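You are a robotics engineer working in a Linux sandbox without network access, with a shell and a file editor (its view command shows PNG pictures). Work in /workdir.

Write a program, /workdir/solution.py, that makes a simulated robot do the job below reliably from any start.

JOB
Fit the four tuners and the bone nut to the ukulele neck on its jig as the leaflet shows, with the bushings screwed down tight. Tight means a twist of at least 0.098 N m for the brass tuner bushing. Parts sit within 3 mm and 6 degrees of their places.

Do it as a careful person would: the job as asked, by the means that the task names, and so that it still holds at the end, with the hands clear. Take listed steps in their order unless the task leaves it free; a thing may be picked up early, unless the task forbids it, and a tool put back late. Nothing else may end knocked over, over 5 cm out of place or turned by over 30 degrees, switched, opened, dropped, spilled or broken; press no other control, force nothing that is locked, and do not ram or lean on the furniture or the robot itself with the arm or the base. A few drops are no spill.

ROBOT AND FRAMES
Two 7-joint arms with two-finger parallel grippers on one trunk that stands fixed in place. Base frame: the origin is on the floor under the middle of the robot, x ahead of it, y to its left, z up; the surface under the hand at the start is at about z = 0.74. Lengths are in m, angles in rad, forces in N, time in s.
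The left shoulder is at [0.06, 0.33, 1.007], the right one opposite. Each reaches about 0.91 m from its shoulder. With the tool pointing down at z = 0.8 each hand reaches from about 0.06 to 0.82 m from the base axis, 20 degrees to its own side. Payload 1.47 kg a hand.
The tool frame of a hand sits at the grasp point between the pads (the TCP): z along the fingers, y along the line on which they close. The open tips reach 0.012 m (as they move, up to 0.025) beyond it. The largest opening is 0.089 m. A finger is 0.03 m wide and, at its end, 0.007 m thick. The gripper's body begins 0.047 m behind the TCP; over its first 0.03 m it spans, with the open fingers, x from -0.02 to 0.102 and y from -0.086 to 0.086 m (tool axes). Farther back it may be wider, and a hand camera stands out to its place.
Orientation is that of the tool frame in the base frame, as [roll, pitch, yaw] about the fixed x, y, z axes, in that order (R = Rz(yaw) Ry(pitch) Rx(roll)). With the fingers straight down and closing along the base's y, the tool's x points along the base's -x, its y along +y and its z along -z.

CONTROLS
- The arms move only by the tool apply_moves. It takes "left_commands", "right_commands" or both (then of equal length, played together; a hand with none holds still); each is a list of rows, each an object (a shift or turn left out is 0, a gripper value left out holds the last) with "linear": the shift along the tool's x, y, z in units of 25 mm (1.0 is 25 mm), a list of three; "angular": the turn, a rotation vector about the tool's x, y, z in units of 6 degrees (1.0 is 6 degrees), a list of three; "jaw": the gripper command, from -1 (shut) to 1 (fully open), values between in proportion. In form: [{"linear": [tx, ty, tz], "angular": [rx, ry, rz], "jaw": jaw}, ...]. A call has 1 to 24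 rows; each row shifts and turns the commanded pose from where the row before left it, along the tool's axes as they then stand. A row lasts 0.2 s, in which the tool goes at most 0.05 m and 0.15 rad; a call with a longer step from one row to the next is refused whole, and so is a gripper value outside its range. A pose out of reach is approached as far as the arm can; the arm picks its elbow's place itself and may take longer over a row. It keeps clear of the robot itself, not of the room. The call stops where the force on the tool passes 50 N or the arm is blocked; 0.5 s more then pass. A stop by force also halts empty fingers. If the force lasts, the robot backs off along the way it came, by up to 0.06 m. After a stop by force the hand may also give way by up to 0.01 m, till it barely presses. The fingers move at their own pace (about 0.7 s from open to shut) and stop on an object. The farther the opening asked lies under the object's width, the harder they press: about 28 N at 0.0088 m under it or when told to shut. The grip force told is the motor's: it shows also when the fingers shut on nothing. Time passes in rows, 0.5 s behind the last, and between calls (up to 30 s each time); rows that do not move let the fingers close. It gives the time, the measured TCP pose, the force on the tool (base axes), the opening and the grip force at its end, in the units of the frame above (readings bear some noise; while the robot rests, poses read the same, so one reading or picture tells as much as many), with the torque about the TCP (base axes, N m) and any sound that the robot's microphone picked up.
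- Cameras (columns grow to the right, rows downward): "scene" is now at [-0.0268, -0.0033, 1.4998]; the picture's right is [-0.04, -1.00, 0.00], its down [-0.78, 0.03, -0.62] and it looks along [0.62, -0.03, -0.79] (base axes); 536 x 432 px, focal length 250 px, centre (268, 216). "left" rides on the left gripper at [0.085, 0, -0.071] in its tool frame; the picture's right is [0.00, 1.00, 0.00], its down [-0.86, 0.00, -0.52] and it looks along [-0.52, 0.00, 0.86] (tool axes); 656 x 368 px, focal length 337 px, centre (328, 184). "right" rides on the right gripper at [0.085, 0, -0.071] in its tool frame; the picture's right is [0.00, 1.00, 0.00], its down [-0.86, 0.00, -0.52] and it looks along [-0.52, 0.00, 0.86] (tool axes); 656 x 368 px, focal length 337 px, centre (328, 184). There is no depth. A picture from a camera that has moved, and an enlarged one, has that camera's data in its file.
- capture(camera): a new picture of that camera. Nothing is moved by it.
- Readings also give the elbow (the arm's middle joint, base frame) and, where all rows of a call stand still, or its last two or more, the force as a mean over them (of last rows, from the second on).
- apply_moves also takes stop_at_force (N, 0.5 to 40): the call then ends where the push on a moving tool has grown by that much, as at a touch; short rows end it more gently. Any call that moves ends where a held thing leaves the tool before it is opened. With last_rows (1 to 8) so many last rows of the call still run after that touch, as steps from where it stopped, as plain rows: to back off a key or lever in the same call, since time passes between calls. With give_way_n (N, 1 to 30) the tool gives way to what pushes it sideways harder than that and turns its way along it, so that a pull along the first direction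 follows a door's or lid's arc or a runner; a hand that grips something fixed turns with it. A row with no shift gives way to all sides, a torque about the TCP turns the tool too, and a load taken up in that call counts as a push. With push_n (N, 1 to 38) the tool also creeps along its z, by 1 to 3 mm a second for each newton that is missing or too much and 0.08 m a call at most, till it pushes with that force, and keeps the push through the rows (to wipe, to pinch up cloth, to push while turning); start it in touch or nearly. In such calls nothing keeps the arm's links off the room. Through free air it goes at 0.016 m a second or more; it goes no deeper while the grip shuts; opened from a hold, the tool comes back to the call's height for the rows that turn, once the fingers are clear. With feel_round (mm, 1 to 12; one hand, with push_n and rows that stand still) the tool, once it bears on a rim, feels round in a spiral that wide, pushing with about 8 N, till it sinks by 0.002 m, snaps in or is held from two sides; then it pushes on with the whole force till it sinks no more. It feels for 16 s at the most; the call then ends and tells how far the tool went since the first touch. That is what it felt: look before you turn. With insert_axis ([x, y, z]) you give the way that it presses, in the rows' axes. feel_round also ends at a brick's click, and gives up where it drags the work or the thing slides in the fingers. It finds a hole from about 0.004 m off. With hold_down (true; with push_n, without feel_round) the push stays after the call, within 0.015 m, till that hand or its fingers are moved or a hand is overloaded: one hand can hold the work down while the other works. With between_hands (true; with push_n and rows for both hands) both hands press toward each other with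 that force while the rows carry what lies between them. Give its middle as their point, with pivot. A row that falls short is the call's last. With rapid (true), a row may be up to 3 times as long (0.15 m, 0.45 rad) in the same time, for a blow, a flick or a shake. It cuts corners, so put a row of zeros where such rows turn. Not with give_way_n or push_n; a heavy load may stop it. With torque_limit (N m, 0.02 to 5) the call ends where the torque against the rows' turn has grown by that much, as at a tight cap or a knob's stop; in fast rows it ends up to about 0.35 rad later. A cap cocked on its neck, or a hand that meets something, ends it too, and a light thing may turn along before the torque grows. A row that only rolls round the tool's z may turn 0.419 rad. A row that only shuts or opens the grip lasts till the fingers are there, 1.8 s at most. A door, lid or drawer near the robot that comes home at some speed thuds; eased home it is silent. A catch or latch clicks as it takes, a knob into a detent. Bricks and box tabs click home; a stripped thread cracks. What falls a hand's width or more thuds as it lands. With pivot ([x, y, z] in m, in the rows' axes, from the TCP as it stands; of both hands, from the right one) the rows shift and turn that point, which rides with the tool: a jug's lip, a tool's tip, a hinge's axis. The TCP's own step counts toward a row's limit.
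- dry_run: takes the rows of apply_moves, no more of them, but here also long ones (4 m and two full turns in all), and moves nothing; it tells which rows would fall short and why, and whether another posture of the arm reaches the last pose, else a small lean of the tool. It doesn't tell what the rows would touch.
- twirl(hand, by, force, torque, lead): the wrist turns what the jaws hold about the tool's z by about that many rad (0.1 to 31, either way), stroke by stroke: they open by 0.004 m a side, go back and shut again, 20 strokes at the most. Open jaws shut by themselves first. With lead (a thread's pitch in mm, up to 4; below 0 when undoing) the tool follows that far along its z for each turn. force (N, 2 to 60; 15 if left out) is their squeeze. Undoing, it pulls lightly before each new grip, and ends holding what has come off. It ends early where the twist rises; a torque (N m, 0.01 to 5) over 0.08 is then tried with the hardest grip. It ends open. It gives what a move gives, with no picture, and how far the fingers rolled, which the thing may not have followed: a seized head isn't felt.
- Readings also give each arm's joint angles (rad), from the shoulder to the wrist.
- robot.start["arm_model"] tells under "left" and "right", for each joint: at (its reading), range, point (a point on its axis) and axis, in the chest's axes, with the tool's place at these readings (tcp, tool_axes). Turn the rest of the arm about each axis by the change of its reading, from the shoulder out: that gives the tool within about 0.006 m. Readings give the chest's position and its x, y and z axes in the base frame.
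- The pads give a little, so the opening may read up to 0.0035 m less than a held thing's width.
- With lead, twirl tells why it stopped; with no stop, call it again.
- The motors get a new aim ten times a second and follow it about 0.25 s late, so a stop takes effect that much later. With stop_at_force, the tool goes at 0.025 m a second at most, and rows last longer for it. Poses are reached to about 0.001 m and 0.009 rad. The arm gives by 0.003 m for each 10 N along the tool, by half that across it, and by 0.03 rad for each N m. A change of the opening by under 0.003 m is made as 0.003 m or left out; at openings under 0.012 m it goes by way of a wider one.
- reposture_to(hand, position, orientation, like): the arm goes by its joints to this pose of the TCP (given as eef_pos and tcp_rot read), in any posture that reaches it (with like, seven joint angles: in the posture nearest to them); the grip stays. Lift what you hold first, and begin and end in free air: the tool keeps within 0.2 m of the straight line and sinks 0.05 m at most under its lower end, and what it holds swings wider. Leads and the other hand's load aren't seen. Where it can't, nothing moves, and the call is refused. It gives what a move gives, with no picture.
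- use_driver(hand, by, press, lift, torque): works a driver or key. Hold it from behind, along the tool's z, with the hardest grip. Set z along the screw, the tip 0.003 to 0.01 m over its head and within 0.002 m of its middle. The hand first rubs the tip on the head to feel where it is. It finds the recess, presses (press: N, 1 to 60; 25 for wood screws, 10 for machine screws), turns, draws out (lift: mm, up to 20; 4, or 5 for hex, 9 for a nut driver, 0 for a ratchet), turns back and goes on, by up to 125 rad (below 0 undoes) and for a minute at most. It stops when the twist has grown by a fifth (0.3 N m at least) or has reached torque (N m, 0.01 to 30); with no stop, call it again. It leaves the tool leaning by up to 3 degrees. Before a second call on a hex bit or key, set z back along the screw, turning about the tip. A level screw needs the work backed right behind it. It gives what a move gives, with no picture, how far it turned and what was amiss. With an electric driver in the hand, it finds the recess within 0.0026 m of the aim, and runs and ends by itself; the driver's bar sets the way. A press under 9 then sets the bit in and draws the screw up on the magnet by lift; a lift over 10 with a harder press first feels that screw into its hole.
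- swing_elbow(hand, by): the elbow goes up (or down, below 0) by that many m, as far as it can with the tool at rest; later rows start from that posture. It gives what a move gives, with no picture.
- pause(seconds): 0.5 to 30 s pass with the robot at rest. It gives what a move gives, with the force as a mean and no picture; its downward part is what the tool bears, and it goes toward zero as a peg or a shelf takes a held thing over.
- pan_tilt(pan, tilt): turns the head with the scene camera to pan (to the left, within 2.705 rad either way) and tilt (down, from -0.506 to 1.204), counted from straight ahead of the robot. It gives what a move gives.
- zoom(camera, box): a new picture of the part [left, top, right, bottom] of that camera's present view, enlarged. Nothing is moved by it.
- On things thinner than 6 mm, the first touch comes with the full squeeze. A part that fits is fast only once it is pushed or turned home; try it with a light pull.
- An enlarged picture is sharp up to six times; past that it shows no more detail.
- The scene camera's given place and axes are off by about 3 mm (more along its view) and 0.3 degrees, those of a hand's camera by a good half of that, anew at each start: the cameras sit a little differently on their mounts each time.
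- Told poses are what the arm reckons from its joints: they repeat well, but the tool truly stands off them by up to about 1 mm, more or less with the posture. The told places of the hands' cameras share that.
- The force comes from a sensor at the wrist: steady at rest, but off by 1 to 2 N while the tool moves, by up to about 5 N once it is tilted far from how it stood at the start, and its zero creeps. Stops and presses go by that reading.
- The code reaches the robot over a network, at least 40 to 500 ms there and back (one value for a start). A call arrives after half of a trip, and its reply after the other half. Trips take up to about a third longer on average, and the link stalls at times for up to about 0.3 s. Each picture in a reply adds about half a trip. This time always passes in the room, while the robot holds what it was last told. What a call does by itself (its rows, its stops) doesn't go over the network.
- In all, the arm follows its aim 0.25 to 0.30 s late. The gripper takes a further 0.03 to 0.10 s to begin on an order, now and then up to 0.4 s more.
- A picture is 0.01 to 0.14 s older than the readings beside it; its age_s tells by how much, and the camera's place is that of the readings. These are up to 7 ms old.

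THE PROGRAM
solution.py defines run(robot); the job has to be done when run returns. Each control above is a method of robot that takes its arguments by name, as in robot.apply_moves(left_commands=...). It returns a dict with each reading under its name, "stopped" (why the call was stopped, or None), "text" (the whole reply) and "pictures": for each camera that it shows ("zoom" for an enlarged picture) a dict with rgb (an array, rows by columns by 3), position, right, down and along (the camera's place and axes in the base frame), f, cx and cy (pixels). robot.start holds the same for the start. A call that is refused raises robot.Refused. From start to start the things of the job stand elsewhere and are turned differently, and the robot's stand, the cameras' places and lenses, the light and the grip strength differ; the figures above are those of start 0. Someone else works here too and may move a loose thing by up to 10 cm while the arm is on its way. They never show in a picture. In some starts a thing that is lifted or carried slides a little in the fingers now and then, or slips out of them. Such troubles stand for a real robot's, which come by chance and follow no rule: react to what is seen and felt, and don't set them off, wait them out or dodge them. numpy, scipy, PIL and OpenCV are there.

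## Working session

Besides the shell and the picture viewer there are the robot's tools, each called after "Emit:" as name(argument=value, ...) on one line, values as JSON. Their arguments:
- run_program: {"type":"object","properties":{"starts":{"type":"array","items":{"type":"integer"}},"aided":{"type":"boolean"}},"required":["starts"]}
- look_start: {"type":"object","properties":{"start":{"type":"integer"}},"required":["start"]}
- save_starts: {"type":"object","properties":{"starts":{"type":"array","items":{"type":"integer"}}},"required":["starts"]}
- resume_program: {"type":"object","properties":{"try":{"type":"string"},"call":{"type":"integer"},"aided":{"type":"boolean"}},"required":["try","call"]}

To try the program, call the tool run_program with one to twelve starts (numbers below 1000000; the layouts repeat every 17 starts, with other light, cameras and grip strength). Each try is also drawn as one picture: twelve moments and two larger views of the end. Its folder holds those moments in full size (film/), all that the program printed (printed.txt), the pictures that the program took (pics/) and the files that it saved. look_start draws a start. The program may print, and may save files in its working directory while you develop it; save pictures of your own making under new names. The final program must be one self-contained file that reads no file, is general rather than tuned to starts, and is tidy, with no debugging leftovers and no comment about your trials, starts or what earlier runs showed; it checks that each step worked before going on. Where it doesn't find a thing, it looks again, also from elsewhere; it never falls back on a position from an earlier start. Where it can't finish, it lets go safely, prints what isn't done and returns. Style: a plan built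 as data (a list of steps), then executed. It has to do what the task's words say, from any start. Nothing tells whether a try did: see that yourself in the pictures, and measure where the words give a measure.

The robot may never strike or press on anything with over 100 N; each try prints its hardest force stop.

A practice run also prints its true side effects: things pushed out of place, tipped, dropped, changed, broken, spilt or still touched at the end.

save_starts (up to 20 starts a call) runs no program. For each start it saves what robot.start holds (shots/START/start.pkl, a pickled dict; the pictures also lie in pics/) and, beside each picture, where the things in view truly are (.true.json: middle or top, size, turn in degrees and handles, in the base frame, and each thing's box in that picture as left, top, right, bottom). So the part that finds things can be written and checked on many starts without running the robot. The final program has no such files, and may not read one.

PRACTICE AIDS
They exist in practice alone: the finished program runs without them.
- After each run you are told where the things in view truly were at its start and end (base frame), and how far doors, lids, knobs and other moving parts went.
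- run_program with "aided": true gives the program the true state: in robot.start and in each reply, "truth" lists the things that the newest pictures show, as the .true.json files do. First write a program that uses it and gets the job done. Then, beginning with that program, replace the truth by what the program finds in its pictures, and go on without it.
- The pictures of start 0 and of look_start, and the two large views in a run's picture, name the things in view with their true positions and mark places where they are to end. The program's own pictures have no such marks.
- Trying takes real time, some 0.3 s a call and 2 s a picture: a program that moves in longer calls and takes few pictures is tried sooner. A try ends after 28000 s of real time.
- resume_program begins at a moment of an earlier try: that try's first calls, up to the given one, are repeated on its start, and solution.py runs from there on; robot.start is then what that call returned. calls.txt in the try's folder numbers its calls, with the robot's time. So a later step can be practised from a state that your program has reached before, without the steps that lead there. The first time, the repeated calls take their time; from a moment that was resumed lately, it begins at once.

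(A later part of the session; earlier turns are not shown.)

```bash
cd /workdir; cat src/g_bench.py
```

```text
# ---------------------------------------------------------------- finding and moving things

BOARD = TABLE + BOARD_HEIGHT
NECK_SEAT, NECK_REST = 12.4, (-120.5, 0, 10)
TRAVEL_LEVEL = TABLE + 75
SEARCH_SPAN = np.array([300, 450])
PARTS = [TUNER_KIND, BUSHING_KIND, NUT_KIND]

# A thing in a hand: its pose in the tool frame, the opening, and the tool's pose when it was taken.
Load = namedtuple('Load', 'thing held width origin')


def level_hold(goal, held):
    """The tool's pose, with the fingers straight down, that brings a held thing to a goal."""
    pose = tool((0, 0, 0), lean_and_yaw(goal @ inv(held))[1])
    return frame((goal - pose @ held)[:3, 3]) @ pose


def backed(pose, distance):
    return pose @ frame(-distance * Z)


class Bench:
    """The two arms, and what is known of the things on the table."""

    def __init__(self, robot):
        readings = dict(robot.start)
        self.arms = [Arm(robot, side, readings) for side in ('left', 'right')]
        scene = robot.start['pictures']['scene']
        axes = np.c_[scene['right'], scene['down'], scene['along']]
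        self.overview = View('scene', scene, frame(np.multiply(scene['position'], 1000), axes))
        self.jig = self.clutter = None
        self.things, self.misses = [], []
        self.calibrated = self.surveyed = False

    @property
    def middle(self):
        return moved(self.jig, (-40, -135, 0))

    def other(self, arm):
        return next(other for other in self.arms if other is not arm)

    def of_kind(self, kind):
        return [thing for thing in self.things if thing.kind is kind]

    def has_neck(self):
        return any(neck.fixed for neck in self.of_kind(NECK_KIND))

    def bodies(self, *without):
        held = [arm.load.thing for arm in self.arms if arm.load]
        jig = [] if self.jig is None else [(JIG_BULK, self.jig)]
        return jig + [thing.body for thing in self.things if thing not in (*without, *held)]

    def ground(self, *without):
        """What a hand has to keep clear of."""
        return Ground(self.bodies(*without), self.clutter)

    def footing(self, *without):
        """What a thing may rest on or lie behind; low clutter might be the thing itself."""
        tall = np.where(self.clutter > TABLE + CLUTTER_HEIGHT + 1, self.clutter, np.float32(TABLE))
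        return Ground(self.bodies(*without), tall)

    def move_jig(self, pose):
        for thing in self.things:
            if thing.fixed:
                thing.pose = pose @ inv(self.jig) @ thing.pose
        self.jig = pose

    def lose(self, thing, why):
        self.things.remove(thing)
        self.surveyed = False
        raise Trouble(f'the {thing.kind.name} {why}')

    def doubt(self, thing, why):
        """Give up on a step, and see how the thing lies now."""
        if not self.examine(thing):
            self.lose(thing, why)
        raise Trouble(f'the {thing.kind.name} {why}')

    # -- ways through the air

    def travel(self, arm, goal, opening=None):
        """Go up, across and down to a pose, with the other arm out of the way."""
        self.park(self.other(arm))
        self.fly(arm, goal, opening)

    def fly(self, arm, goal, opening=None):
        bulk = hand_points(max(arm.opening, opening or 0))
        if arm.load:
            bulk = np.vstack([bulk, moved(arm.load.held, arm.load.thing.body[0].points)])

        def high(pose):
            return raised(pose, max(0, TRAVEL_LEVEL - moved(pose, bulk)[:, 2].min()))

        def erect(pose):
            lean, yaw = lean_and_yaw(pose)
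            plumb = high(tool(pose[:3, 3], yaw))
            return plumb if norm(lean) > 0.5 and arm.reaches(plumb) else high(pose)

        if high(arm.aim)[2, 3] > arm.aim[2, 3] + 3:
            arm.move(high(arm.aim), 25)
        if arm.cramped:
            arm.shift(80 * Z)
            arm.straighten(arm.home)
        ground, start, end = self.ground(), erect(arm.aim), erect(goal)
        hub = np.array([450, 100 * arm.sign, max(start[2, 3], end[2, 3], 900)])
        first, second, turn = frame(hub, start[:3, :3]), frame(hub, end[:3, :3]), arm.wrist_turn(end)
        routes = [line(start, end, turn=turn), line(start, first) + line(first, second, turn=turn) + line(second, end)]
        routes = [[high(pose) for pose in line(arm.aim, start) + route + line(end, high(goal))] for route in routes]
        route = max(routes, key=lambda route: min(5, *(ground.room(moved(pose, bulk), 6) for pose in route)))
        arm.play(route + line(high(goal), goal, 20), opening)
        if np.greater(apart(arm.pose, goal), (8, 0.1)).any():
            arm.aim, arm.cramped = arm.pose, True
            raise Trouble(f'the {arm.side} arm fell short of a pose')

    def park(self, arm):
        if not arm.parked:
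            self.fly(arm, arm.home, WIDE_OPEN)
            arm.straighten(arm.home)
            arm.parked = True

    # -- looking

    def set_up(self):
        """Bring both arms into a known posture and calibrate their cameras against the table."""
        for arm in self.arms:
            arm.straighten(tool((420, 200 * arm.sign, 1080), 0.1 * arm.sign))
        for arm in self.arms:
            for x, y in [(340, 170), (380, 120), (420, 220)]:
                arm.move(tool((x, y * arm.sign, 960), 0, 0.45))
                if arm.calibrate():
                    break
            arm.play(line(arm.aim, tool((420, 200 * arm.sign, 1080), 0.1 * arm.sign)), WIDE_OPEN)
        self.calibrated = True

    def find_jig(self):
        """Find the jig by its blue plate, or by the neck once that lies over it."""
        kind, level = (NECK_KIND, BOARD + NECK_SEAT) if self.has_neck() else (PLATE_KIND, BOARD)
        flat = Ground(heights=np.full(MAP_SIZE, level, np.float32))
        for x, y, z in [(420, 200, 1080), (500, 150, 1060), (460, 300, 1100)]:
            views = []
            for arm in self.arms:
                self.fly(arm, tool((x, y * arm.sign, z), 0.1 * arm.sign), WIDE_OPEN)
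                views.append(arm.look(moved(arm.pose, 300 * Z), 1000))
            marks = detect(views, kind, flat, np.array([600, 50, BOARD]), SEARCH_SPAN, 8)
            jigs = [fit_level(views, JIG, upright((*m.pose[:2, 3], BOARD), heading(m.pose[:3, 0]) + half), 5)
                    for m in marks[:3] for half in (0, PI)]
            if jigs and (best := max(jigs, key=lambda m: m.score)).score > (0.3 if self.has_neck() else 0.45):
                return self.move_jig(best.pose)
        raise Trouble('the jig was not found')

    def scan(self, aside, ahead):
        """Pictures of the table round the jig, from in front and from behind, by both hands."""
        views = []
        for arm in sorted(self.arms, key=lambda arm: arm.parked):
            for x, bearing in [(ahead - 140, 0.1 * arm.sign), (ahead + 110, PI)]:
                pose = lookout((*self.middle[:2] + (x, aside * arm.sign), 1115), 0, bearing, 0.26)
                if arm.reaches(pose):
                    self.travel(arm, pose, WIDE_OPEN)
                    views += [arm.look(moved(pose @ arm.mount, (0, y, 300)), 139) for y in (-98, 0, 98)]
        return views

    def survey(self):
        """Find the jig and all that is loose; for what is missing, look from more places."""
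        spurned = []
        for aside, ahead in [(135, 0), (70, -50), (300, -30), (200, 40)]:
            if self.jig is None:
                self.find_jig()
            views = self.scan(aside, ahead)
            match = register(views, self.jig, self.bodies()[1:])
            if match.score < 0.35:
                self.find_jig()
                match = register(views, self.jig, self.bodies()[1:])
            self.move_jig(match.pose)
            self.recognise(views, spurned)
            if all(len(self.of_kind(kind)) == kind.total for kind in [NECK_KIND, *PARTS]):
                break
        self.surveyed = True

    def recognise(self, views, spurned):
        """Keep the things that still lie where they did, and search the pictures for the others."""
        if self.clutter is None:
            hide([self.overview, *views], self.bodies())
            self.clutter = clutter([self.overview, *views], self.middle)
        for kinds in ([NECK_KIND], PARTS):
            for thing in [t for t in self.things if t.kind in kinds and not t.fixed]:
                if not self.lies_still(views, thing):
                    self.things.remove(thing)
            for kind in [kind for kind in kinds if len(self.of_kind(kind)) < kind.total]:
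                hide(views, self.bodies())
                tries = 8 if kind is NECK_KIND else 140
                self.confirm(kind, detect(views, kind, self.footing(), self.middle, SEARCH_SPAN, tries), spurned)
        hide(views, self.bodies())
        self.clutter = np.minimum(self.clutter, clutter(views, self.middle))

    def lies_still(self, views, thing):
        """False if pictures show that a thing is no longer where it was."""
        near = [view for view in views if view.shows(thing.middle, 10)]
        if not near:
            return True
        hide(near, self.bodies(thing))
        match = fit_level(near, thing.kind.shape, thing.pose, 2)
        return match.score > 0.8 * thing.kind.least_score and apart(match.pose, thing.pose)[0] < 2.5

    def confirm(self, kind, matches, spurned):
        """Look closely at the likeliest matches till enough things of a kind are known."""
        looks = kind.total + 4
        for match in matches:
            if len(self.of_kind(kind)) == kind.total or not looks or match.score < 0.6 * kind.least_score:
                return
            thing = Thing(kind, match.pose)
            middle = thing.middle
            if self.is_new(thing) and not any(k is kind and norm(spot - middle) < 8 for k, spot in spurned):
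                looks -= 1
                if self.examine(thing, 1 + (match.score > 1.1 * kind.least_score)):
                    self.things.append(thing)
                else:
                    spurned.append((kind, middle))

    def is_new(self, thing, *without):
        others = [other for other in self.things if other not in without and NECK_KIND not in (other.kind, thing.kind)]
        return not any(other.overlaps(thing) or thing.overlaps(other) for other in others)

    def look(self, arm, point, width, *without):
        """A picture round a point in which the known things, but for some, count as in the way."""
        view = arm.look(point, width)
        view.covers = self.bodies(*without)
        return view

    def glances(self, point, width, sides, *without):
        """Pairs of pictures of a spot from near by, each from another side, where nothing hides it."""
        ground, footing, hand = self.ground(*without), self.footing(*without), hand_points(WIDE_OPEN)
        rays, options, used = np.linspace(0.04, 0.4, 20)[:, None], [], []
        for arm, turn, lean, farther in product(self.arms, np.arange(8) * PI / 4 + 0.25, (0.3, 0.6), (0, 60)):
            bearing = heading(point - arm.shoulder) + arm.sign * turn
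            poses = [lookout(point, 140 + width + farther, bearing, lean, aside) for aside in (-40, 40)]
            bulk = np.vstack([moved(pose, hand) for pose in poses])
            if ground.room(bulk, 6) > 8 and bulk[:, 2].min() > TABLE + 62:
                sights = np.vstack([point + rays * ((pose @ CAMERA)[:3, 3] - point) - 5 * Z for pose in poses])
                hidden = np.mean(sights[:, 2] < footing.under(sights, 3))
                effort = 2 * arm.parked + abs(wrap(bearing - lean_and_yaw(arm.aim)[1])) / 4
                options.append((60 * hidden + 8 * lean + farther / 12 + effort, arm, bearing, poses))
        for _, arm, bearing, poses in sorted(options, key=lambda option: option[0]):
            if len(used) < sides and all(abs(wrap(bearing - other)) > 1.2 for other in used) and arm.reaches(*poses):
                used.append(bearing)
                self.travel(arm, poses[0], WIDE_OPEN)
                first = self.look(arm, point, width, *without)
                arm.move(poses[1])
                yield [first, self.look(arm, point, width, *without)]

    def examine(self, thing, sides=2):
        """Look closely at where a thing is thought to be; tells whether it was found there."""
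        kind, shape, footing = thing.kind, thing.kind.shape, self.footing(thing)
        for views in self.glances(thing.middle, min(2 * shape.radius + 30, 140), sides, thing):
            guess = fit([(v, shape) for v in views], thing.pose, (3, 3, 2), (0.1, 0.1, 0.3), pivot=shape.middle)
            matches = [judge(views, kind, guess, footing)]
            if kind is not NECK_KIND:
                matches += detect(views, kind, footing, thing.middle, 10 + 0.6 * shape.radius, 16)
            for match in sorted(matches, key=lambda m: -m.score):
                if match.score > kind.least_score and self.is_new(Thing(kind, match.pose), thing):
                    thing.pose = at_rest(views, kind, match.pose, footing)
                    return True
        return False

    # -- taking and setting down

    def take(self, arm, thing, grasp):
        """See that a thing is still there, grip it and lift it."""
        kind, held = thing.kind, inv(grasp.pose) @ thing.pose
        self.travel(arm, backed(grasp.pose, 60), min(grasp.opening + 40, WIDE_OPEN))
        view = self.look(arm, moved(thing.pose, kind.shape.middle), 2.6 * kind.shape.radius, thing)
        match = fit([(view, thing.body[0])], thing.pose, (2, 2, 0), (0, 0, 0.08), 2.5, pivot=kind.shape.middle)
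        if match.score < 0.8 * kind.least_score or np.greater(apart(match.pose, thing.pose), (3, 0.15)).any():
            self.doubt(thing, 'does not lie as was thought')
        thing.pose = match.pose
        goal = thing.pose @ inv(held)
        clear = 4 + np.clip(fingertip(grasp.opening) - moved(held, kind.shape.points)[:, 2].min(), 8, 40)
        arm.play(line(arm.aim, backed(goal, 50)) + [backed(goal, 50)] * 2, grasp.opening)
        arm.settle(backed(goal, clear))
        arm.shift(clear * goal[:3, 2], 4, stop_at_force=6)
        arm.rest()
        if (goal - arm.pose)[:3, 3] @ goal[:3, 2] > 2:
            self.give_up(arm, thing, goal, 'could not be reached by the fingers')
        arm.set_opening(0)
        if not -3.6 < arm.opening - grasp.grip.width < 2.5:
            arm.set_opening(grasp.opening)
            self.give_up(arm, thing, goal, 'was not gripped as meant')
        arm.load = Load(thing, inv(arm.pose) @ thing.pose, arm.opening, arm.pose)
        arm.shift(25 * Z, 8)

    def give_up(self, arm, thing, pose, why):
        """Draw back from a grasp that failed, and bear it in mind."""
        self.misses.append(pose)
        arm.move(backed(arm.aim, 40))
        self.doubt(thing, why)

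    def demerit(self, grasp):
        """The cost of a grasp, raised where grasps much like it have failed."""
        tips = moved(grasp.pose, 24 * Z)
        return grasp.cost + sum(25 for miss in self.misses if norm(moved(miss, 24 * Z) - tips) < 8
                                and abs(miss[:3, 1] @ grasp.pose[:3, 1]) > np.cos(12 * DEG))

    def release(self, arm, gap):
        """Open the fingers a little and draw them back."""
        load, arm.load = arm.load, None
        load.thing.pose = arm.pose @ load.held
        arm.set_opening(load.width + 2 * gap)
        arm.move(backed(arm.aim, 45), 12)

    def set_down(self, arm, pose):
        self.travel(arm, raised(pose, 10))
        arm.shift(-16 * Z, 2, stop_at_force=3)
        thing = arm.load.thing
        self.release(arm, 7)
        if not self.examine(thing):
            self.lose(thing, 'did not stay where it was set down')

    def free_place(self, arm, thing, held, pitch, height):
        """A pose of the tool for setting a thing down on the bare table in front of the jig, or None."""
        ground, hand = self.ground(thing), body_points(40)
        patch = np.vstack([disc(radius) for radius in (5, 18, 31, 44)])
        spots = self.middle[:2] + grid((-175, -190, -205, -235), range(-190, 191, 20))
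        spots = spots[ground.under(spots[:, None] + patch, 6).max(1) < TABLE + 1]
        handy = moved(self.jig, (-230, -90, 0))[:2]
        for spot in sorted(spots, key=lambda spot: norm(spot - handy)):
            options = []
            for yaw in heading(self.jig[:3, 0]) + np.arange(12) * PI / 6:
                pose = tool((0, 0, TABLE + height), yaw, pitch)
                pose[:2, 3] = spot - moved(pose @ held, thing.kind.shape.middle)[:2]
                if ground.room(moved(pose, hand), 6) > 4 and arm.reaches(pose, raised(pose, 70)):
                    options.append(pose)
            if options:
                return min(options, key=lambda pose: abs(arm.solve(pose)) @ (0, 0, 0, 0, 1.5, 0, 1))
        return None

    def carry_aside(self, thing):
        """Take a thing to the table in front of the jig and set it down as near upright as may be."""
        ground, placeless = self.ground(thing), set()
        for grasp in sorted(turning_grasps(thing, ground), key=self.demerit):
            for arm in self.reaching(grasp.pose):
                if (arm, grasp.sequel[0]) in placeless:
                    continue
                place = self.free_place(arm, thing, inv(grasp.pose) @ thing.pose, *grasp.sequel)
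                placeless.add((arm, grasp.sequel[0]))
                if place is not None:
                    self.take(arm, thing, grasp)
                    return self.set_down(arm, place)
        thing.snags += 1
        self.doubt(thing, 'lies where no hand can get at it')

    def rest_neck(self, neck):
        """Put the neck back on its two rests beside the pocket plate."""
        rest = self.jig @ frame(NECK_REST)
        arm = next((arm for arm in self.arms if arm.load), None) or self.fetch(neck, [rest])[0]
        self.set_down(arm, level_hold(rest, arm.load.held))

    def reaching(self, *poses):
        """The arms that can go straight in to each of the poses, the handiest first."""
        arms = sorted(self.arms, key=lambda arm: norm(poses[0][:3, 3] - arm.shoulder) + 80 * arm.parked)
        return (arm for arm in arms if arm.reaches(*poses, *(backed(pose, 60) for pose in poses)))

    def fetch(self, thing, goals):
        """Take a thing upright in a hand that can bring it to one of the goals, moving or turning it
        over first if need be. Gives that arm and goal."""
        for _ in range(6):
            if tilt(thing.pose) < 2 * DEG or thing.kind is NECK_KIND:
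                ground = self.ground(thing)
                options = [(grasp, goal) for goal in goals for grasp in fitting_grasps(thing, ground, goal)]
                for grasp, goal in sorted(options, key=lambda option: self.demerit(option[0])):
                    there = goal @ inv(thing.pose) @ grasp.pose
                    if ground.room(moved(there, body_points(grasp.opening)), 3) > -2:
                        for arm in self.reaching(grasp.pose, there):
                            self.take(arm, thing, grasp)
                            return arm, goal
            if thing.kind is NECK_KIND:
                break
            self.carry_aside(thing)
        raise Trouble(f'the {thing.kind.name} could not be taken upright')

    def hands_are_empty(self):
        return not any(arm.load for arm in self.arms)

    def empty_hands(self):
        """After trouble: set down what is held; what has fallen is to be searched for."""
        arm = next(arm for arm in self.arms if arm.load)
        thing, held, _, origin = arm.load
        if arm.opening < 1:
            arm.load = None
            self.lose(thing, 'has fallen')
        if thing.kind is NECK_KIND:
            return self.rest_neck(thing)
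        pitch = heading((-arm.aim[2, 2], arm.aim[2, 0]))
        height = -moved(tool((0, 0, 0), 0, pitch) @ held, thing.kind.shape.points)[:, 2].min()
        place = self.free_place(arm, thing, held, pitch, height)
        self.set_down(arm, origin if place is None else place)
```

```bash
cd /workdir; cat src/e_kinds.py src/f_grasp.py
```

```text
# ---------------------------------------------------------------- kinds of things

# A way to lie: the thing's own direction that points up, how many turn-overs it is from upright,
# and how far off it may be let go and still settle so.
Stance = namedtuple('Stance', 'up rank basin')

# A way to be gripped: the line on which the jaws close, the width, points midway between the faces
# of which the pads must cover a share, and how little it is liked.
Grip = namedtuple('Grip', 'axis width patch share cost')


def polar(slope, bearing=0):
    """The direction at so many degrees from z."""
    return rot(bearing * DEG * Z) @ rot(slope * DEG * Y) @ Z


def attitudes(*rows):
    """Groups of rotations for rows of (direction that points up, degrees till the looks repeat, step)."""
    return [np.array([rot(yaw * DEG * Z) @ rot(swing(unit(up + 1e-6 * X), Z)) for yaw in range(0, period, step)])
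            for up, period, step in rows]


def patch(axis, across, heights):
    """Points on the upright plane through the origin that is square to an axis."""
    aside, height = grid(across, heights).T
    return np.outer(aside, np.cross(Z, axis)) + np.outer(height, Z)


def above(values, limit, width):
    return 0.5 + 0.5 * np.tanh((values - limit) / width)


def brassy(tones):
    """Brass is yellow, or white where it mirrors the lamp."""
    return 0.55 + 0.45 * np.maximum(above(tones[..., 1], 0.8, 0.2), above(tones[..., 0], 5.55, 0.04))


def pale(tones):
    bright, yellow, red = np.moveaxis(tones, -1, 0)
    return 0.4 + 0.6 * above(bright, 4.35, 0.2) * above(-yellow, -0.65, 0.2) * above(red, -0.24, 0.1)


def reddish(tones):
    return 0.5 + 0.5 * above(tones[..., 2], 0.35, 0.15)


def blue(tones):
    return 0.4 + 0.6 * above(-tones[..., 1], 0.2, 0.15)


def any_tint(tones):
    return np.ones(tones.shape[:-1])


@dataclass(eq=False)
class Kind:
    name: str
    shape: Shape
    total: int
    attitudes: list
    tint: callable
    core: float
    least_score: float
    stances: list = ()
    fitting_grips: list = ()
    other_grips: list = ()


TUNER_KIND = Kind(
    'tuner', TUNER, 4,
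    attitudes(*[(up, 360, 10) for up in (Z, X, -X, Y, polar(140, -90))]), any_tint, 1, 0.36,
    [Stance(Z, 0, 28 * DEG), Stance(X, 1, 15 * DEG), Stance(-X, 1, 15 * DEG), Stance(Y, 1, 15 * DEG)],
    [Grip(X, 20, patch(X, range(-7, 8, 2), range(3, 13, 2)), 0.35, 0)],
    [Grip(polar(90, a), 5.8, patch(X, [0], range(22, 39, 2)), 0.5, 1) for a in range(0, 180, 15)])

BUSHING_KIND = Kind(
    'bushing', BUSHING, 4,
    attitudes((Z, 60, 15), (-Z, 60, 15), (polar(96), 360, 20), (polar(104, 90), 360, 20),
              (polar(52), 360, 20), (polar(140), 360, 30)), brassy, 0.75, 0.45,
    [Stance(Z, 0, 28 * DEG), Stance(-Z, 3, 20 * DEG)]
    + [Stance(polar(slope, a), rank, basin * DEG)
       for slope, rank, basin in [(56, 1, 6), (98, 2, 22)] for a in range(0, 360, 10)],
    [Grip(polar(90, a), 12, patch(polar(90, a), range(-3, 4, 2), np.arange(6.5, 11.5)), 0.4, 0)
     for a in (30, 90, 150)],
    [Grip(polar(90, a), 15, patch(polar(90, a), (-1, 0, 1), (3.6, 4.6, 5.6)), 0.85, 1) for a in range(0, 180, 10)]
    + [Grip(polar(90, a), 13, patch(polar(90, a), (-1, 1), np.arange(7.5, 11.5)), 0.5, 5) for a in range(0, 180, 10)]
    + [Grip(Z, 11.5, ring(disc(3.5, sides=12), 5.75), 0.5, 1)])

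NUT_KIND = Kind(
    'nut', NUT, 1,
    attitudes((Z, 180, 10), (Y, 180, 10), (X, 180, 20),
              *[(up, 360, 10) for a in (16, 30, 43, 56) for up in (polar(a), polar(90, 90 - a))]), pale, 0.45, 0.42,
    [Stance(Z, 0, 22 * DEG), Stance(-Z, 0, 22 * DEG), Stance(Y, 1, 30 * DEG), Stance(-Y, 1, 30 * DEG)],
    [Grip(Y, 6, patch(Y, range(-15, 16, 2), range(7, 11)), 0.3, 0)],
    [Grip(X, 36, patch(X, (-2, 0, 2), range(2, 10)), 0.3, 1)]
    + [Grip(axis, width, NUT.middle + grid(range(-6, 7, 2), (-2, 0, 2)) @ [X, side] + x * X, 0.4, 1 + abs(x) / 3)
       for axis, width, side in [(Y, 6, Z), (Z, 10.8, Y)] for x in (-10, 0, 10)])

NECK_KIND = Kind(
    'neck', HEADSTOCK, 1,
    attitudes(*[(polar(roll), 360, 5) for roll in (0, -15, 15, -30, 30, -45, 45)]), reddish, 0.6, 0.45,
    [Stance(Z, 0, 0)],
    [Grip(X, 34.4 - y / 25, patch(X, range(-12, 13, 4), range(4, 19, 2)) + y * Y, 0.6, (-100 - y) / 20)
     for y in (-100, -120, -140)])

PLATE_KIND = Kind('pocket plate', PLATE, 1, attitudes((Z, 180, 5)), blue, 0.9, 0.35)


@dataclass(eq=False)
class Thing:
    kind: Kind
    pose: np.ndarray
    fixed: bool = False
    tight: bool = False
    snags: int = 0

    @property
    def middle(self):
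        return moved(self.pose, self.kind.shape.middle)

    @property
    def points(self):
        return moved(self.pose, self.kind.shape.points)

    @property
    def body(self):
        return NECK if self.kind is NECK_KIND else self.kind.shape, self.pose

    def overlaps(self, other):
        shape, pose = self.body
        core = other.points[::5] + 0.15 * (other.middle - other.points[::5])
        return np.mean(shape.distance(moved(inv(pose), core)) < 0) > 0.1


# ---------------------------------------------------------------- heights on the table

CLUTTER_HEIGHT = 25.0


def round_brush(width):
    return cv2.getStructuringElement(cv2.MORPH_ELLIPSE, (width, width))


MAP_CORNER, MAP_SIZE = np.array([100, -650]), np.array([950, 1350])


def map_cells(points):
    cells = (points[..., :2] - MAP_CORNER + 0.5).astype(int).clip(0, MAP_SIZE - 1)
    return cells[..., 0], cells[..., 1]


@lru_cache(40)
def relief(shape, numbers):
    """A window of the map, and how high a shape with that pose stands in it."""
    pose = np.reshape(numbers, (4, 4))
    window = tuple(slice(max(c.min() - 6, 0), min(c.max() + 6, size))
                   for c, size in zip(map_cells(moved(pose, shape.points)), MAP_SIZE))
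    x, y = np.float32(np.mgrid[window] + MAP_CORNER[:, None, None])
    heights = np.zeros_like(x)
    for planes in shape.bodies:
        top, bottom = np.full_like(x, np.inf), np.zeros_like(x)
        for a, b, c, d in (planes @ inv(pose)).tolist():
            level = -(a * x + b * y + d) / (c if abs(c) > 1e-4 else 1e-4)
            top, bottom = (top, np.maximum(bottom, level)) if c < -1e-4 else (np.minimum(top, level), bottom)
        heights = np.maximum(heights, np.where(top > bottom, top, 0))
    return window, heights


class Ground:
    """How high things stand over each square millimetre of the table."""

    def __init__(self, bodies=(), heights=None):
        self.heights = np.full(MAP_SIZE, TABLE, np.float32) if heights is None else heights.copy()
        self._widened = {}
        for shape, pose in bodies:
            window, heights = relief(shape, tuple(pose.flat))
            self.heights[window] = np.maximum(self.heights[window], heights)

    def under(self, points, margin=0):
        """The greatest height within a margin of each point."""
        if margin not in self._widened:
            self._widened[margin] = cv2.dilate(self.heights, round_brush(2 * margin + 1))
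        return self._widened[margin][map_cells(points)]

    def room(self, points, margin):
        """How high the lowest of each set of points is over the ground."""
        return (points[..., 2] - self.under(points, margin)).min(-1)

    def levels(self, points, margin=0):
        """The levels under some points on which a thing could rest."""
        levels, counts = np.unique(self.under(points, margin).round(1), return_counts=True)
        return levels[counts > 3]


def clutter(views, middle):
    """Heights for what is neither bare table nor known, round the jig's middle: low, but rising
    steeply behind the jig where it is wide or unseen. Narrow strips are tape."""
    size = MAP_SIZE // 2
    spots = ring(grid(*map(np.arange, size)) * 2 + 0.5 + MAP_CORNER, TABLE)
    local = spots - middle
    in_front = (abs(local[:, 0] + 180) < 50) & (abs(local[:, 1]) < 190)
    bare, seen, shown = np.zeros((3, len(spots)), bool)
    for camera in ('left', 'right', 'scene'):
        samples, settled = [], seen & (camera == 'scene')
        for view in [v for v in views if v.camera == camera]:
            index = np.flatnonzero(view.shows(spots))
            shown[index] = True
            index = index[~view.covered(spots[index])]
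            pixels = view.pixels(spots[index]).round().astype(int)
            blur = np.clip(0.7 * view.focal / abs(view.depth(middle)), 0.3, 1.5)
            samples.append((index, view.tones(blur)[pixels[:, 1], pixels[:, 0], 1:]))
        if samples:
            index, tints = (np.concatenate(column) for column in zip(*samples))
            like_table = norm(tints - np.median(tints[in_front[index]], axis=0), axis=1) < 0.24
            seen[index] = bare[index[like_table & ~settled[index]]] = True
    foreign = np.uint8((seen & ~bare) | ~shown).reshape(size)
    _, gaps, measures, _ = cv2.connectedComponentsWithStats(1 - foreign, connectivity=4)
    foreign[measures[gaps, cv2.CC_STAT_AREA] < 40] = 1
    low = cv2.morphologyEx(foreign, cv2.MORPH_OPEN, round_brush(9))
    whole = cv2.morphologyEx(foreign, cv2.MORPH_CLOSE, round_brush(7))
    wide = cv2.morphologyEx(whole, cv2.MORPH_OPEN, round_brush(31)) * (local[:, 0] > 125).reshape(size)
    heights = TABLE + CLUTTER_HEIGHT * low + np.minimum(4 * cv2.distanceTransform(wide, cv2.DIST_L2, 5), 250)
    return np.kron(heights, np.ones((2, 2))).astype(np.float32)


def judge(views, kind, match, ground):
    """A match, marked down where a side is missing or little shows, where its colour is wrong, and
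    where it would float, be buried or perch on the neck."""
    shape = kind.shape
    core = moved(match.pose, shape.middle + kind.core * (shape.points[::5] - shape.middle))
    tones = [v.sample(v.pixels(core[shown])[None])[0] for v in views if (shown := v.shows(core) & ~v.covered(core)).any()]
    if not tones:
        return match._replace(score=0.0)
    points = moved(match.pose, shape.points)
    buried = np.mean(points[:, 2] < ground.under(points) - 3)
    resting = np.interp(buried, (0.1, 0.4), (1, 0.3)) * np.interp(ground.room(points, 3), (2.5, 6), (1, 0.5))
    resting *= 0.75 if points[:, 2].min() > TABLE + 38 else 1
    enough = min(1, match.count / (0.2 * len(points)))
    colour = kind.tint(np.vstack(tones)).mean()
    return match._replace(score=float((match.score + match.worst) / 2 * enough * resting * colour))


def detect(views, kind, ground, middle, span, tries):
    """Things of a kind that the pictures show near a place, as matches, the best first."""
    shape = kind.shape

    def likely(spots, tones):
        return kind.tint(tones) * np.interp(ground.under(spots, 12), TABLE + np.array([35, 45, 65, 70]), (1, 0.75, 0.75, 0))

    def guesses(view, attitude, spot):
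        rise = -((shape.points - shape.middle) @ attitude[2]).min()
        steps = np.linspace(-1, 1, 7) * (12 + 0.3 * shape.radius)
        for level in ground.levels(spot[:2] + grid(steps, steps)):
            centre = view.spots(view.pixels(spot[None]), level + rise)[0]
            pose = frame(centre - attitude @ shape.middle, attitude)
            points = moved(pose, shape.points)
            if np.mean(points[:, 2] < ground.under(points) - 3) < 0.3 and ground.room(points, 3) < 3:
                yield centre, pose

    hits = [(score, view, attitude, spot) for view in views for score, attitude, spot
            in search(view, shape, kind.attitudes, TABLE + 20, middle, span, 6, likely)]
    matches, tried = [], []
    for _, *hit in sorted(hits, key=lambda hit: -hit[0]):
        for centre, pose in guesses(*hit):
            best = max([m.score for m in matches if shape.distance(moved(inv(m.pose), [centre]))[0] < 2], default=0)
            near = [other for other in tried if norm(moved(other, shape.middle) - centre) < 6]
            again = len(near) > tries ** 0.5 + 3 or any(np.less(apart(pose, other), (2.5, 0.3)).all() for other in near)
            if best < 1.15 * kind.least_score and not again:
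                showing = [v for v in views if v.shows(centre, -20)]
                match = fit([(v, shape) for v in showing], pose, (3, 3, 1), (0.1, 0.1, 0.3))
                matches.append(judge(showing, kind, match, ground))
                tried.append(pose)
        if len(tried) >= tries:
            break
    return sorted(matches, key=lambda m: -m.score)


def register(views, jig, covers):
    """Fit the jig, then move each camera a little so that all pictures agree on where it is."""
    hide(views, covers)
    match = fit_level(views, JIG, jig)
    for eye in {tuple(view.eye) for view in views}:
        group = [view for view in views if tuple(view.eye) == eye]
        seen = fit([(view, JIG) for view in group], match.pose, (1, 1, 0.5), (0.002,) * 3, reach=2)
        for view in group:
            view.pose = match.pose @ inv(seen.pose) @ view.pose if seen.score > 0.45 else view.pose
    return match


def at_rest(views, kind, pose, ground):
    """Fit a thing anew as it must lie: on a level, and quite upright if it is nearly so."""
    middle = kind.shape.middle
    if kind is NUT_KIND and tilt(pose) > PI / 2:
        pose = pose @ turned(PI * X, middle)
    if tilt(pose) < (3 if kind is NECK_KIND else 10) * DEG:
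        pose = turned(swing(pose[:3, 2], Z), moved(pose, middle)) @ pose
    points = moved(pose, kind.shape.points)
    gap = min(ground.levels(points, 2) - points[:, 2].min(), key=abs, default=0)
    if abs(gap) < 2.3 + kind.shape.radius / 50:
        pose = raised(pose, gap)
    return fit([(v, kind.shape) for v in views], pose, (2, 2, 0), (0, 0, 0.1), 1.5, pivot=middle).pose


# ---------------------------------------------------------------- choosing a grasp

def rim(width, length, radius):
    """Points (x, 0, z) round the edge of a finger's plate whose tip is at z = 0."""
    corners = oblong(width, 2 * length, radius, (0, -length))
    points = np.vstack([np.linspace(a, b, int(norm(b - a) / 3) + 1, endpoint=False)
                        for a, b in zip(corners, np.roll(corners, -1, 0))])
    return np.insert(points[points[:, 1] > -length], 1, 0, axis=1)


@cache
def finger_points(width, opening):
    """Points on the space that the fingers take from an opening to a width, in the tool frame."""
    tip, plate = max(fingertip(width), fingertip(opening)), opening / 2 + 6.9
    layers = [rim(31.4, 36, 3.7) + (0, y, tip) for y in np.linspace(width / 2, plate, int((plate - width / 2) / 4) + 2)]
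    finger = np.vstack([*layers, rim(19, 28, 6.8) + (0, opening / 2 + 12.3, tip - 8)])
    return np.vstack([finger, finger * (1, -1, 1)])


@cache
def body_points(opening):
    """Points on the rest of the hand: the fingers' roots, their links, the camera and the wrist."""
    tip, half, points = fingertip(opening), opening / 2, []
    for low, high in [((-16, -half - 26, tip - 52), (16, half + 26, tip - 36)),
                      ((-20, -half - 42, -100), (20, half + 42, tip - 50)),
                      ((0, -45, -100), (102, 45, -47)), ((-50, -50, -250), (50, 50, -95))]:
        box = grid(*[np.linspace(a, b, int((b - a) / 12) + 2) for a, b in zip(low, high)])
        points.append(box[((box == low) | (box == high)).any(1)])
    return np.vstack(points)


def hand_points(opening):
    opening = round(opening)
    return np.vstack([finger_points(opening, opening), body_points(opening)])


def off_pad(points):
    """How far points are outside the outline of a pad whose finger's tip is at z = 0."""
    beyond = np.stack([abs(points[..., 0]) - 11.45, points[..., 2] + 4.4], -1)
    return norm(beyond.clip(0), axis=-1) + beyond.max(-1).clip(None, 0) - 3.3


def crowding(ground, points):
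    """A cost for how near sets of finger points come to the ground; endless where they would touch."""
    room = ground.room(points, 1)
    cost = (2.5 - room).clip(0) + 3 * (ground.room(points, 3) < 0) + (ground.room(points, 5) < 0)
    return np.where(room < 0.9, np.inf, cost)


def rough_grips(thing):
    """Grips across a thing wherever its two outermost spots lie opposite each other."""
    grips, points = [], thing.kind.shape.points
    for bearing in range(0, 180, 10):
        axis = polar(90, bearing) @ thing.pose[:3, :3]
        along = points @ axis
        ends = [points[along > along.max() - 1], points[along < along.min() + 1]]
        if unit(ends[0].mean(0) - ends[1].mean(0)) @ axis > np.cos(25 * DEG):
            spots = np.vstack([(end.mean(0), end[(end @ thing.pose[2, :3]).argmax()]) for end in ends])
            spots += np.outer((along.max() + along.min()) / 2 - spots @ axis, axis)
            grips.append(Grip(axis, round(np.ptp(along)), spots, 0.7, 12))
    return grips


# Where the middle of the fingertips may lie from the middle of a grip, in the tool's axes.
TIP_PLACES = grid(np.arange(-16, 17, 1.6), [0], np.arange(-2, 13, 0.75))

# The pose is the tool's; sequel is what was chosen for afterwards.
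Grasp = namedtuple('Grasp', 'cost pose grip opening sequel')


def grasps(thing, ground, grips, pitches, afterwards, up=Z):
    """Ways to take a thing, the best first; pitches count from the direction up. afterwards(axes, places,
    fingers) gives a further cost and a sequel for the tool at each of the places."""
    found = []
    for grip, sign in product(grips, (1, -1)):
        across = sign * thing.pose[:3, :3] @ grip.axis
        down, spots = unit(across @ up * across - up), moved(thing.pose, grip.patch)
        centre = spots.mean(0)
        for pitch in pitches if abs(across[2]) < 0.6 else ():
            axes = rot(pitch * DEG * across) @ np.c_[np.cross(across, down), across, down]
            inside = -off_pad((spots - centre) @ axes - TIP_PLACES[:, None])
            covering = (inside / 1.5).clip(0, 1).mean(1) >= grip.share
            tips, depth = TIP_PLACES[covering], inside[covering].clip(0, 5).mean(1)
            local = (thing.points[::3] - centre) @ axes
            proud = local[abs(local[:, 1]) > grip.width / 2 + 0.6]
            free = off_pad(proud - tips[:, None]).min(1, initial=9) > 1.8
            places = centre + (tips - fingertip(grip.width) * Z) @ axes.T
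            base = grip.cost + 2 * (5 - depth) + abs(tips[:, 0]) / 6 + abs(pitch) / 20 + 10 * abs(across[2])
            for gap, penalty in ((4, 0), (2.5, 4)):
                opening = max(round(grip.width + 2 * gap), 12)
                hand = finger_points(grip.width, opening)
                free_here = np.flatnonzero(free)
                free_here = free_here[ground.room(places[free_here, None] + hand[::7] @ axes.T, 1) > 0.9]
                if len(free_here):
                    extra, sequels = afterwards(axes, places[free_here], hand)
                    costs = (base[free_here] + penalty + extra
                             + crowding(ground, places[free_here, None] + hand @ axes.T))
                    best = costs.argmin()
                    pose = frame(places[free_here[best]], axes)
                    way_in = np.vstack([hand[::3] - back * Z for back in (6, 12, 20)])
                    if (costs[best] < np.inf and ground.room(moved(pose, body_points(opening)), 6) > 4
                            and ground.room(moved(pose, way_in), 1) > 0.9):
                        found.append(Grasp(costs[best], pose, grip, opening, sequels[best]))
    return sorted(found, key=lambda grasp: grasp.cost)


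def fitting_grasps(thing, ground, goal):
    """Upright grasps with which a thing can be brought to its place: near the middle of the pads,
    or for the neck with the camera over the headstock."""
    carry = goal @ inv(thing.pose)

    def fits_there(axes, places, hand):
        costs = crowding(ground, moved(carry, places[:, None] + hand @ axes.T))
        to_origin = (thing.pose[:3, 3] - places) @ axes[:, 0]
        suits = to_origin > 0 if thing.kind is NECK_KIND else abs(to_origin) < 8.5
        return np.where(suits, costs, np.inf), [None] * len(places)

    return grasps(thing, ground, thing.kind.fitting_grips, [0], fits_there, thing.pose[:3, 2])


def turning_grasps(thing, ground):
    """Grasps from which a thing can be set down on bare table, as near upright as may be.
    The sequel is the tool's pitch and its height over the table there."""
    pitches = np.arange(-20, 71, 5) * DEG
    ups = np.array([tool((0, 0, 0), 0, pitch)[2, :3] for pitch in pitches])
    stance_ups, ranks, basins = map(np.array, zip(*thing.kind.stances))

    def set_down(axes, places, hand):
        up = ups @ axes.T
        off = np.arccos((up @ thing.pose[:3, :3] @ stance_ups.T).clip(-1, 1)) / basins
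        costs = np.where(off < 1, 30 * ranks + 5 * off ** 2, 120 + 5 * off[:, :1]).min(1) + abs(pitches) / (25 * DEG)
        standing = places @ up.T - (thing.points @ up.T).min(0)
        least = np.maximum(1.2 - (hand @ ups.T).min(0), 6 - (body_points(20) @ ups.T).min(0))
        drops = (least - standing).clip(0)
        costs = np.where(drops < 4, costs + 2.5 * drops, np.inf)
        best = np.arange(len(places)), costs.argmin(1)
        return costs[best], np.c_[pitches[best[1]], (standing + drops)[best]]

    grips = [*thing.kind.fitting_grips, *thing.kind.other_grips, *rough_grips(thing)]
    return grasps(thing, ground, grips, (-20, -15, -10, -5, 0, 5, 10, 15, 20, 35, 50), set_down)
```

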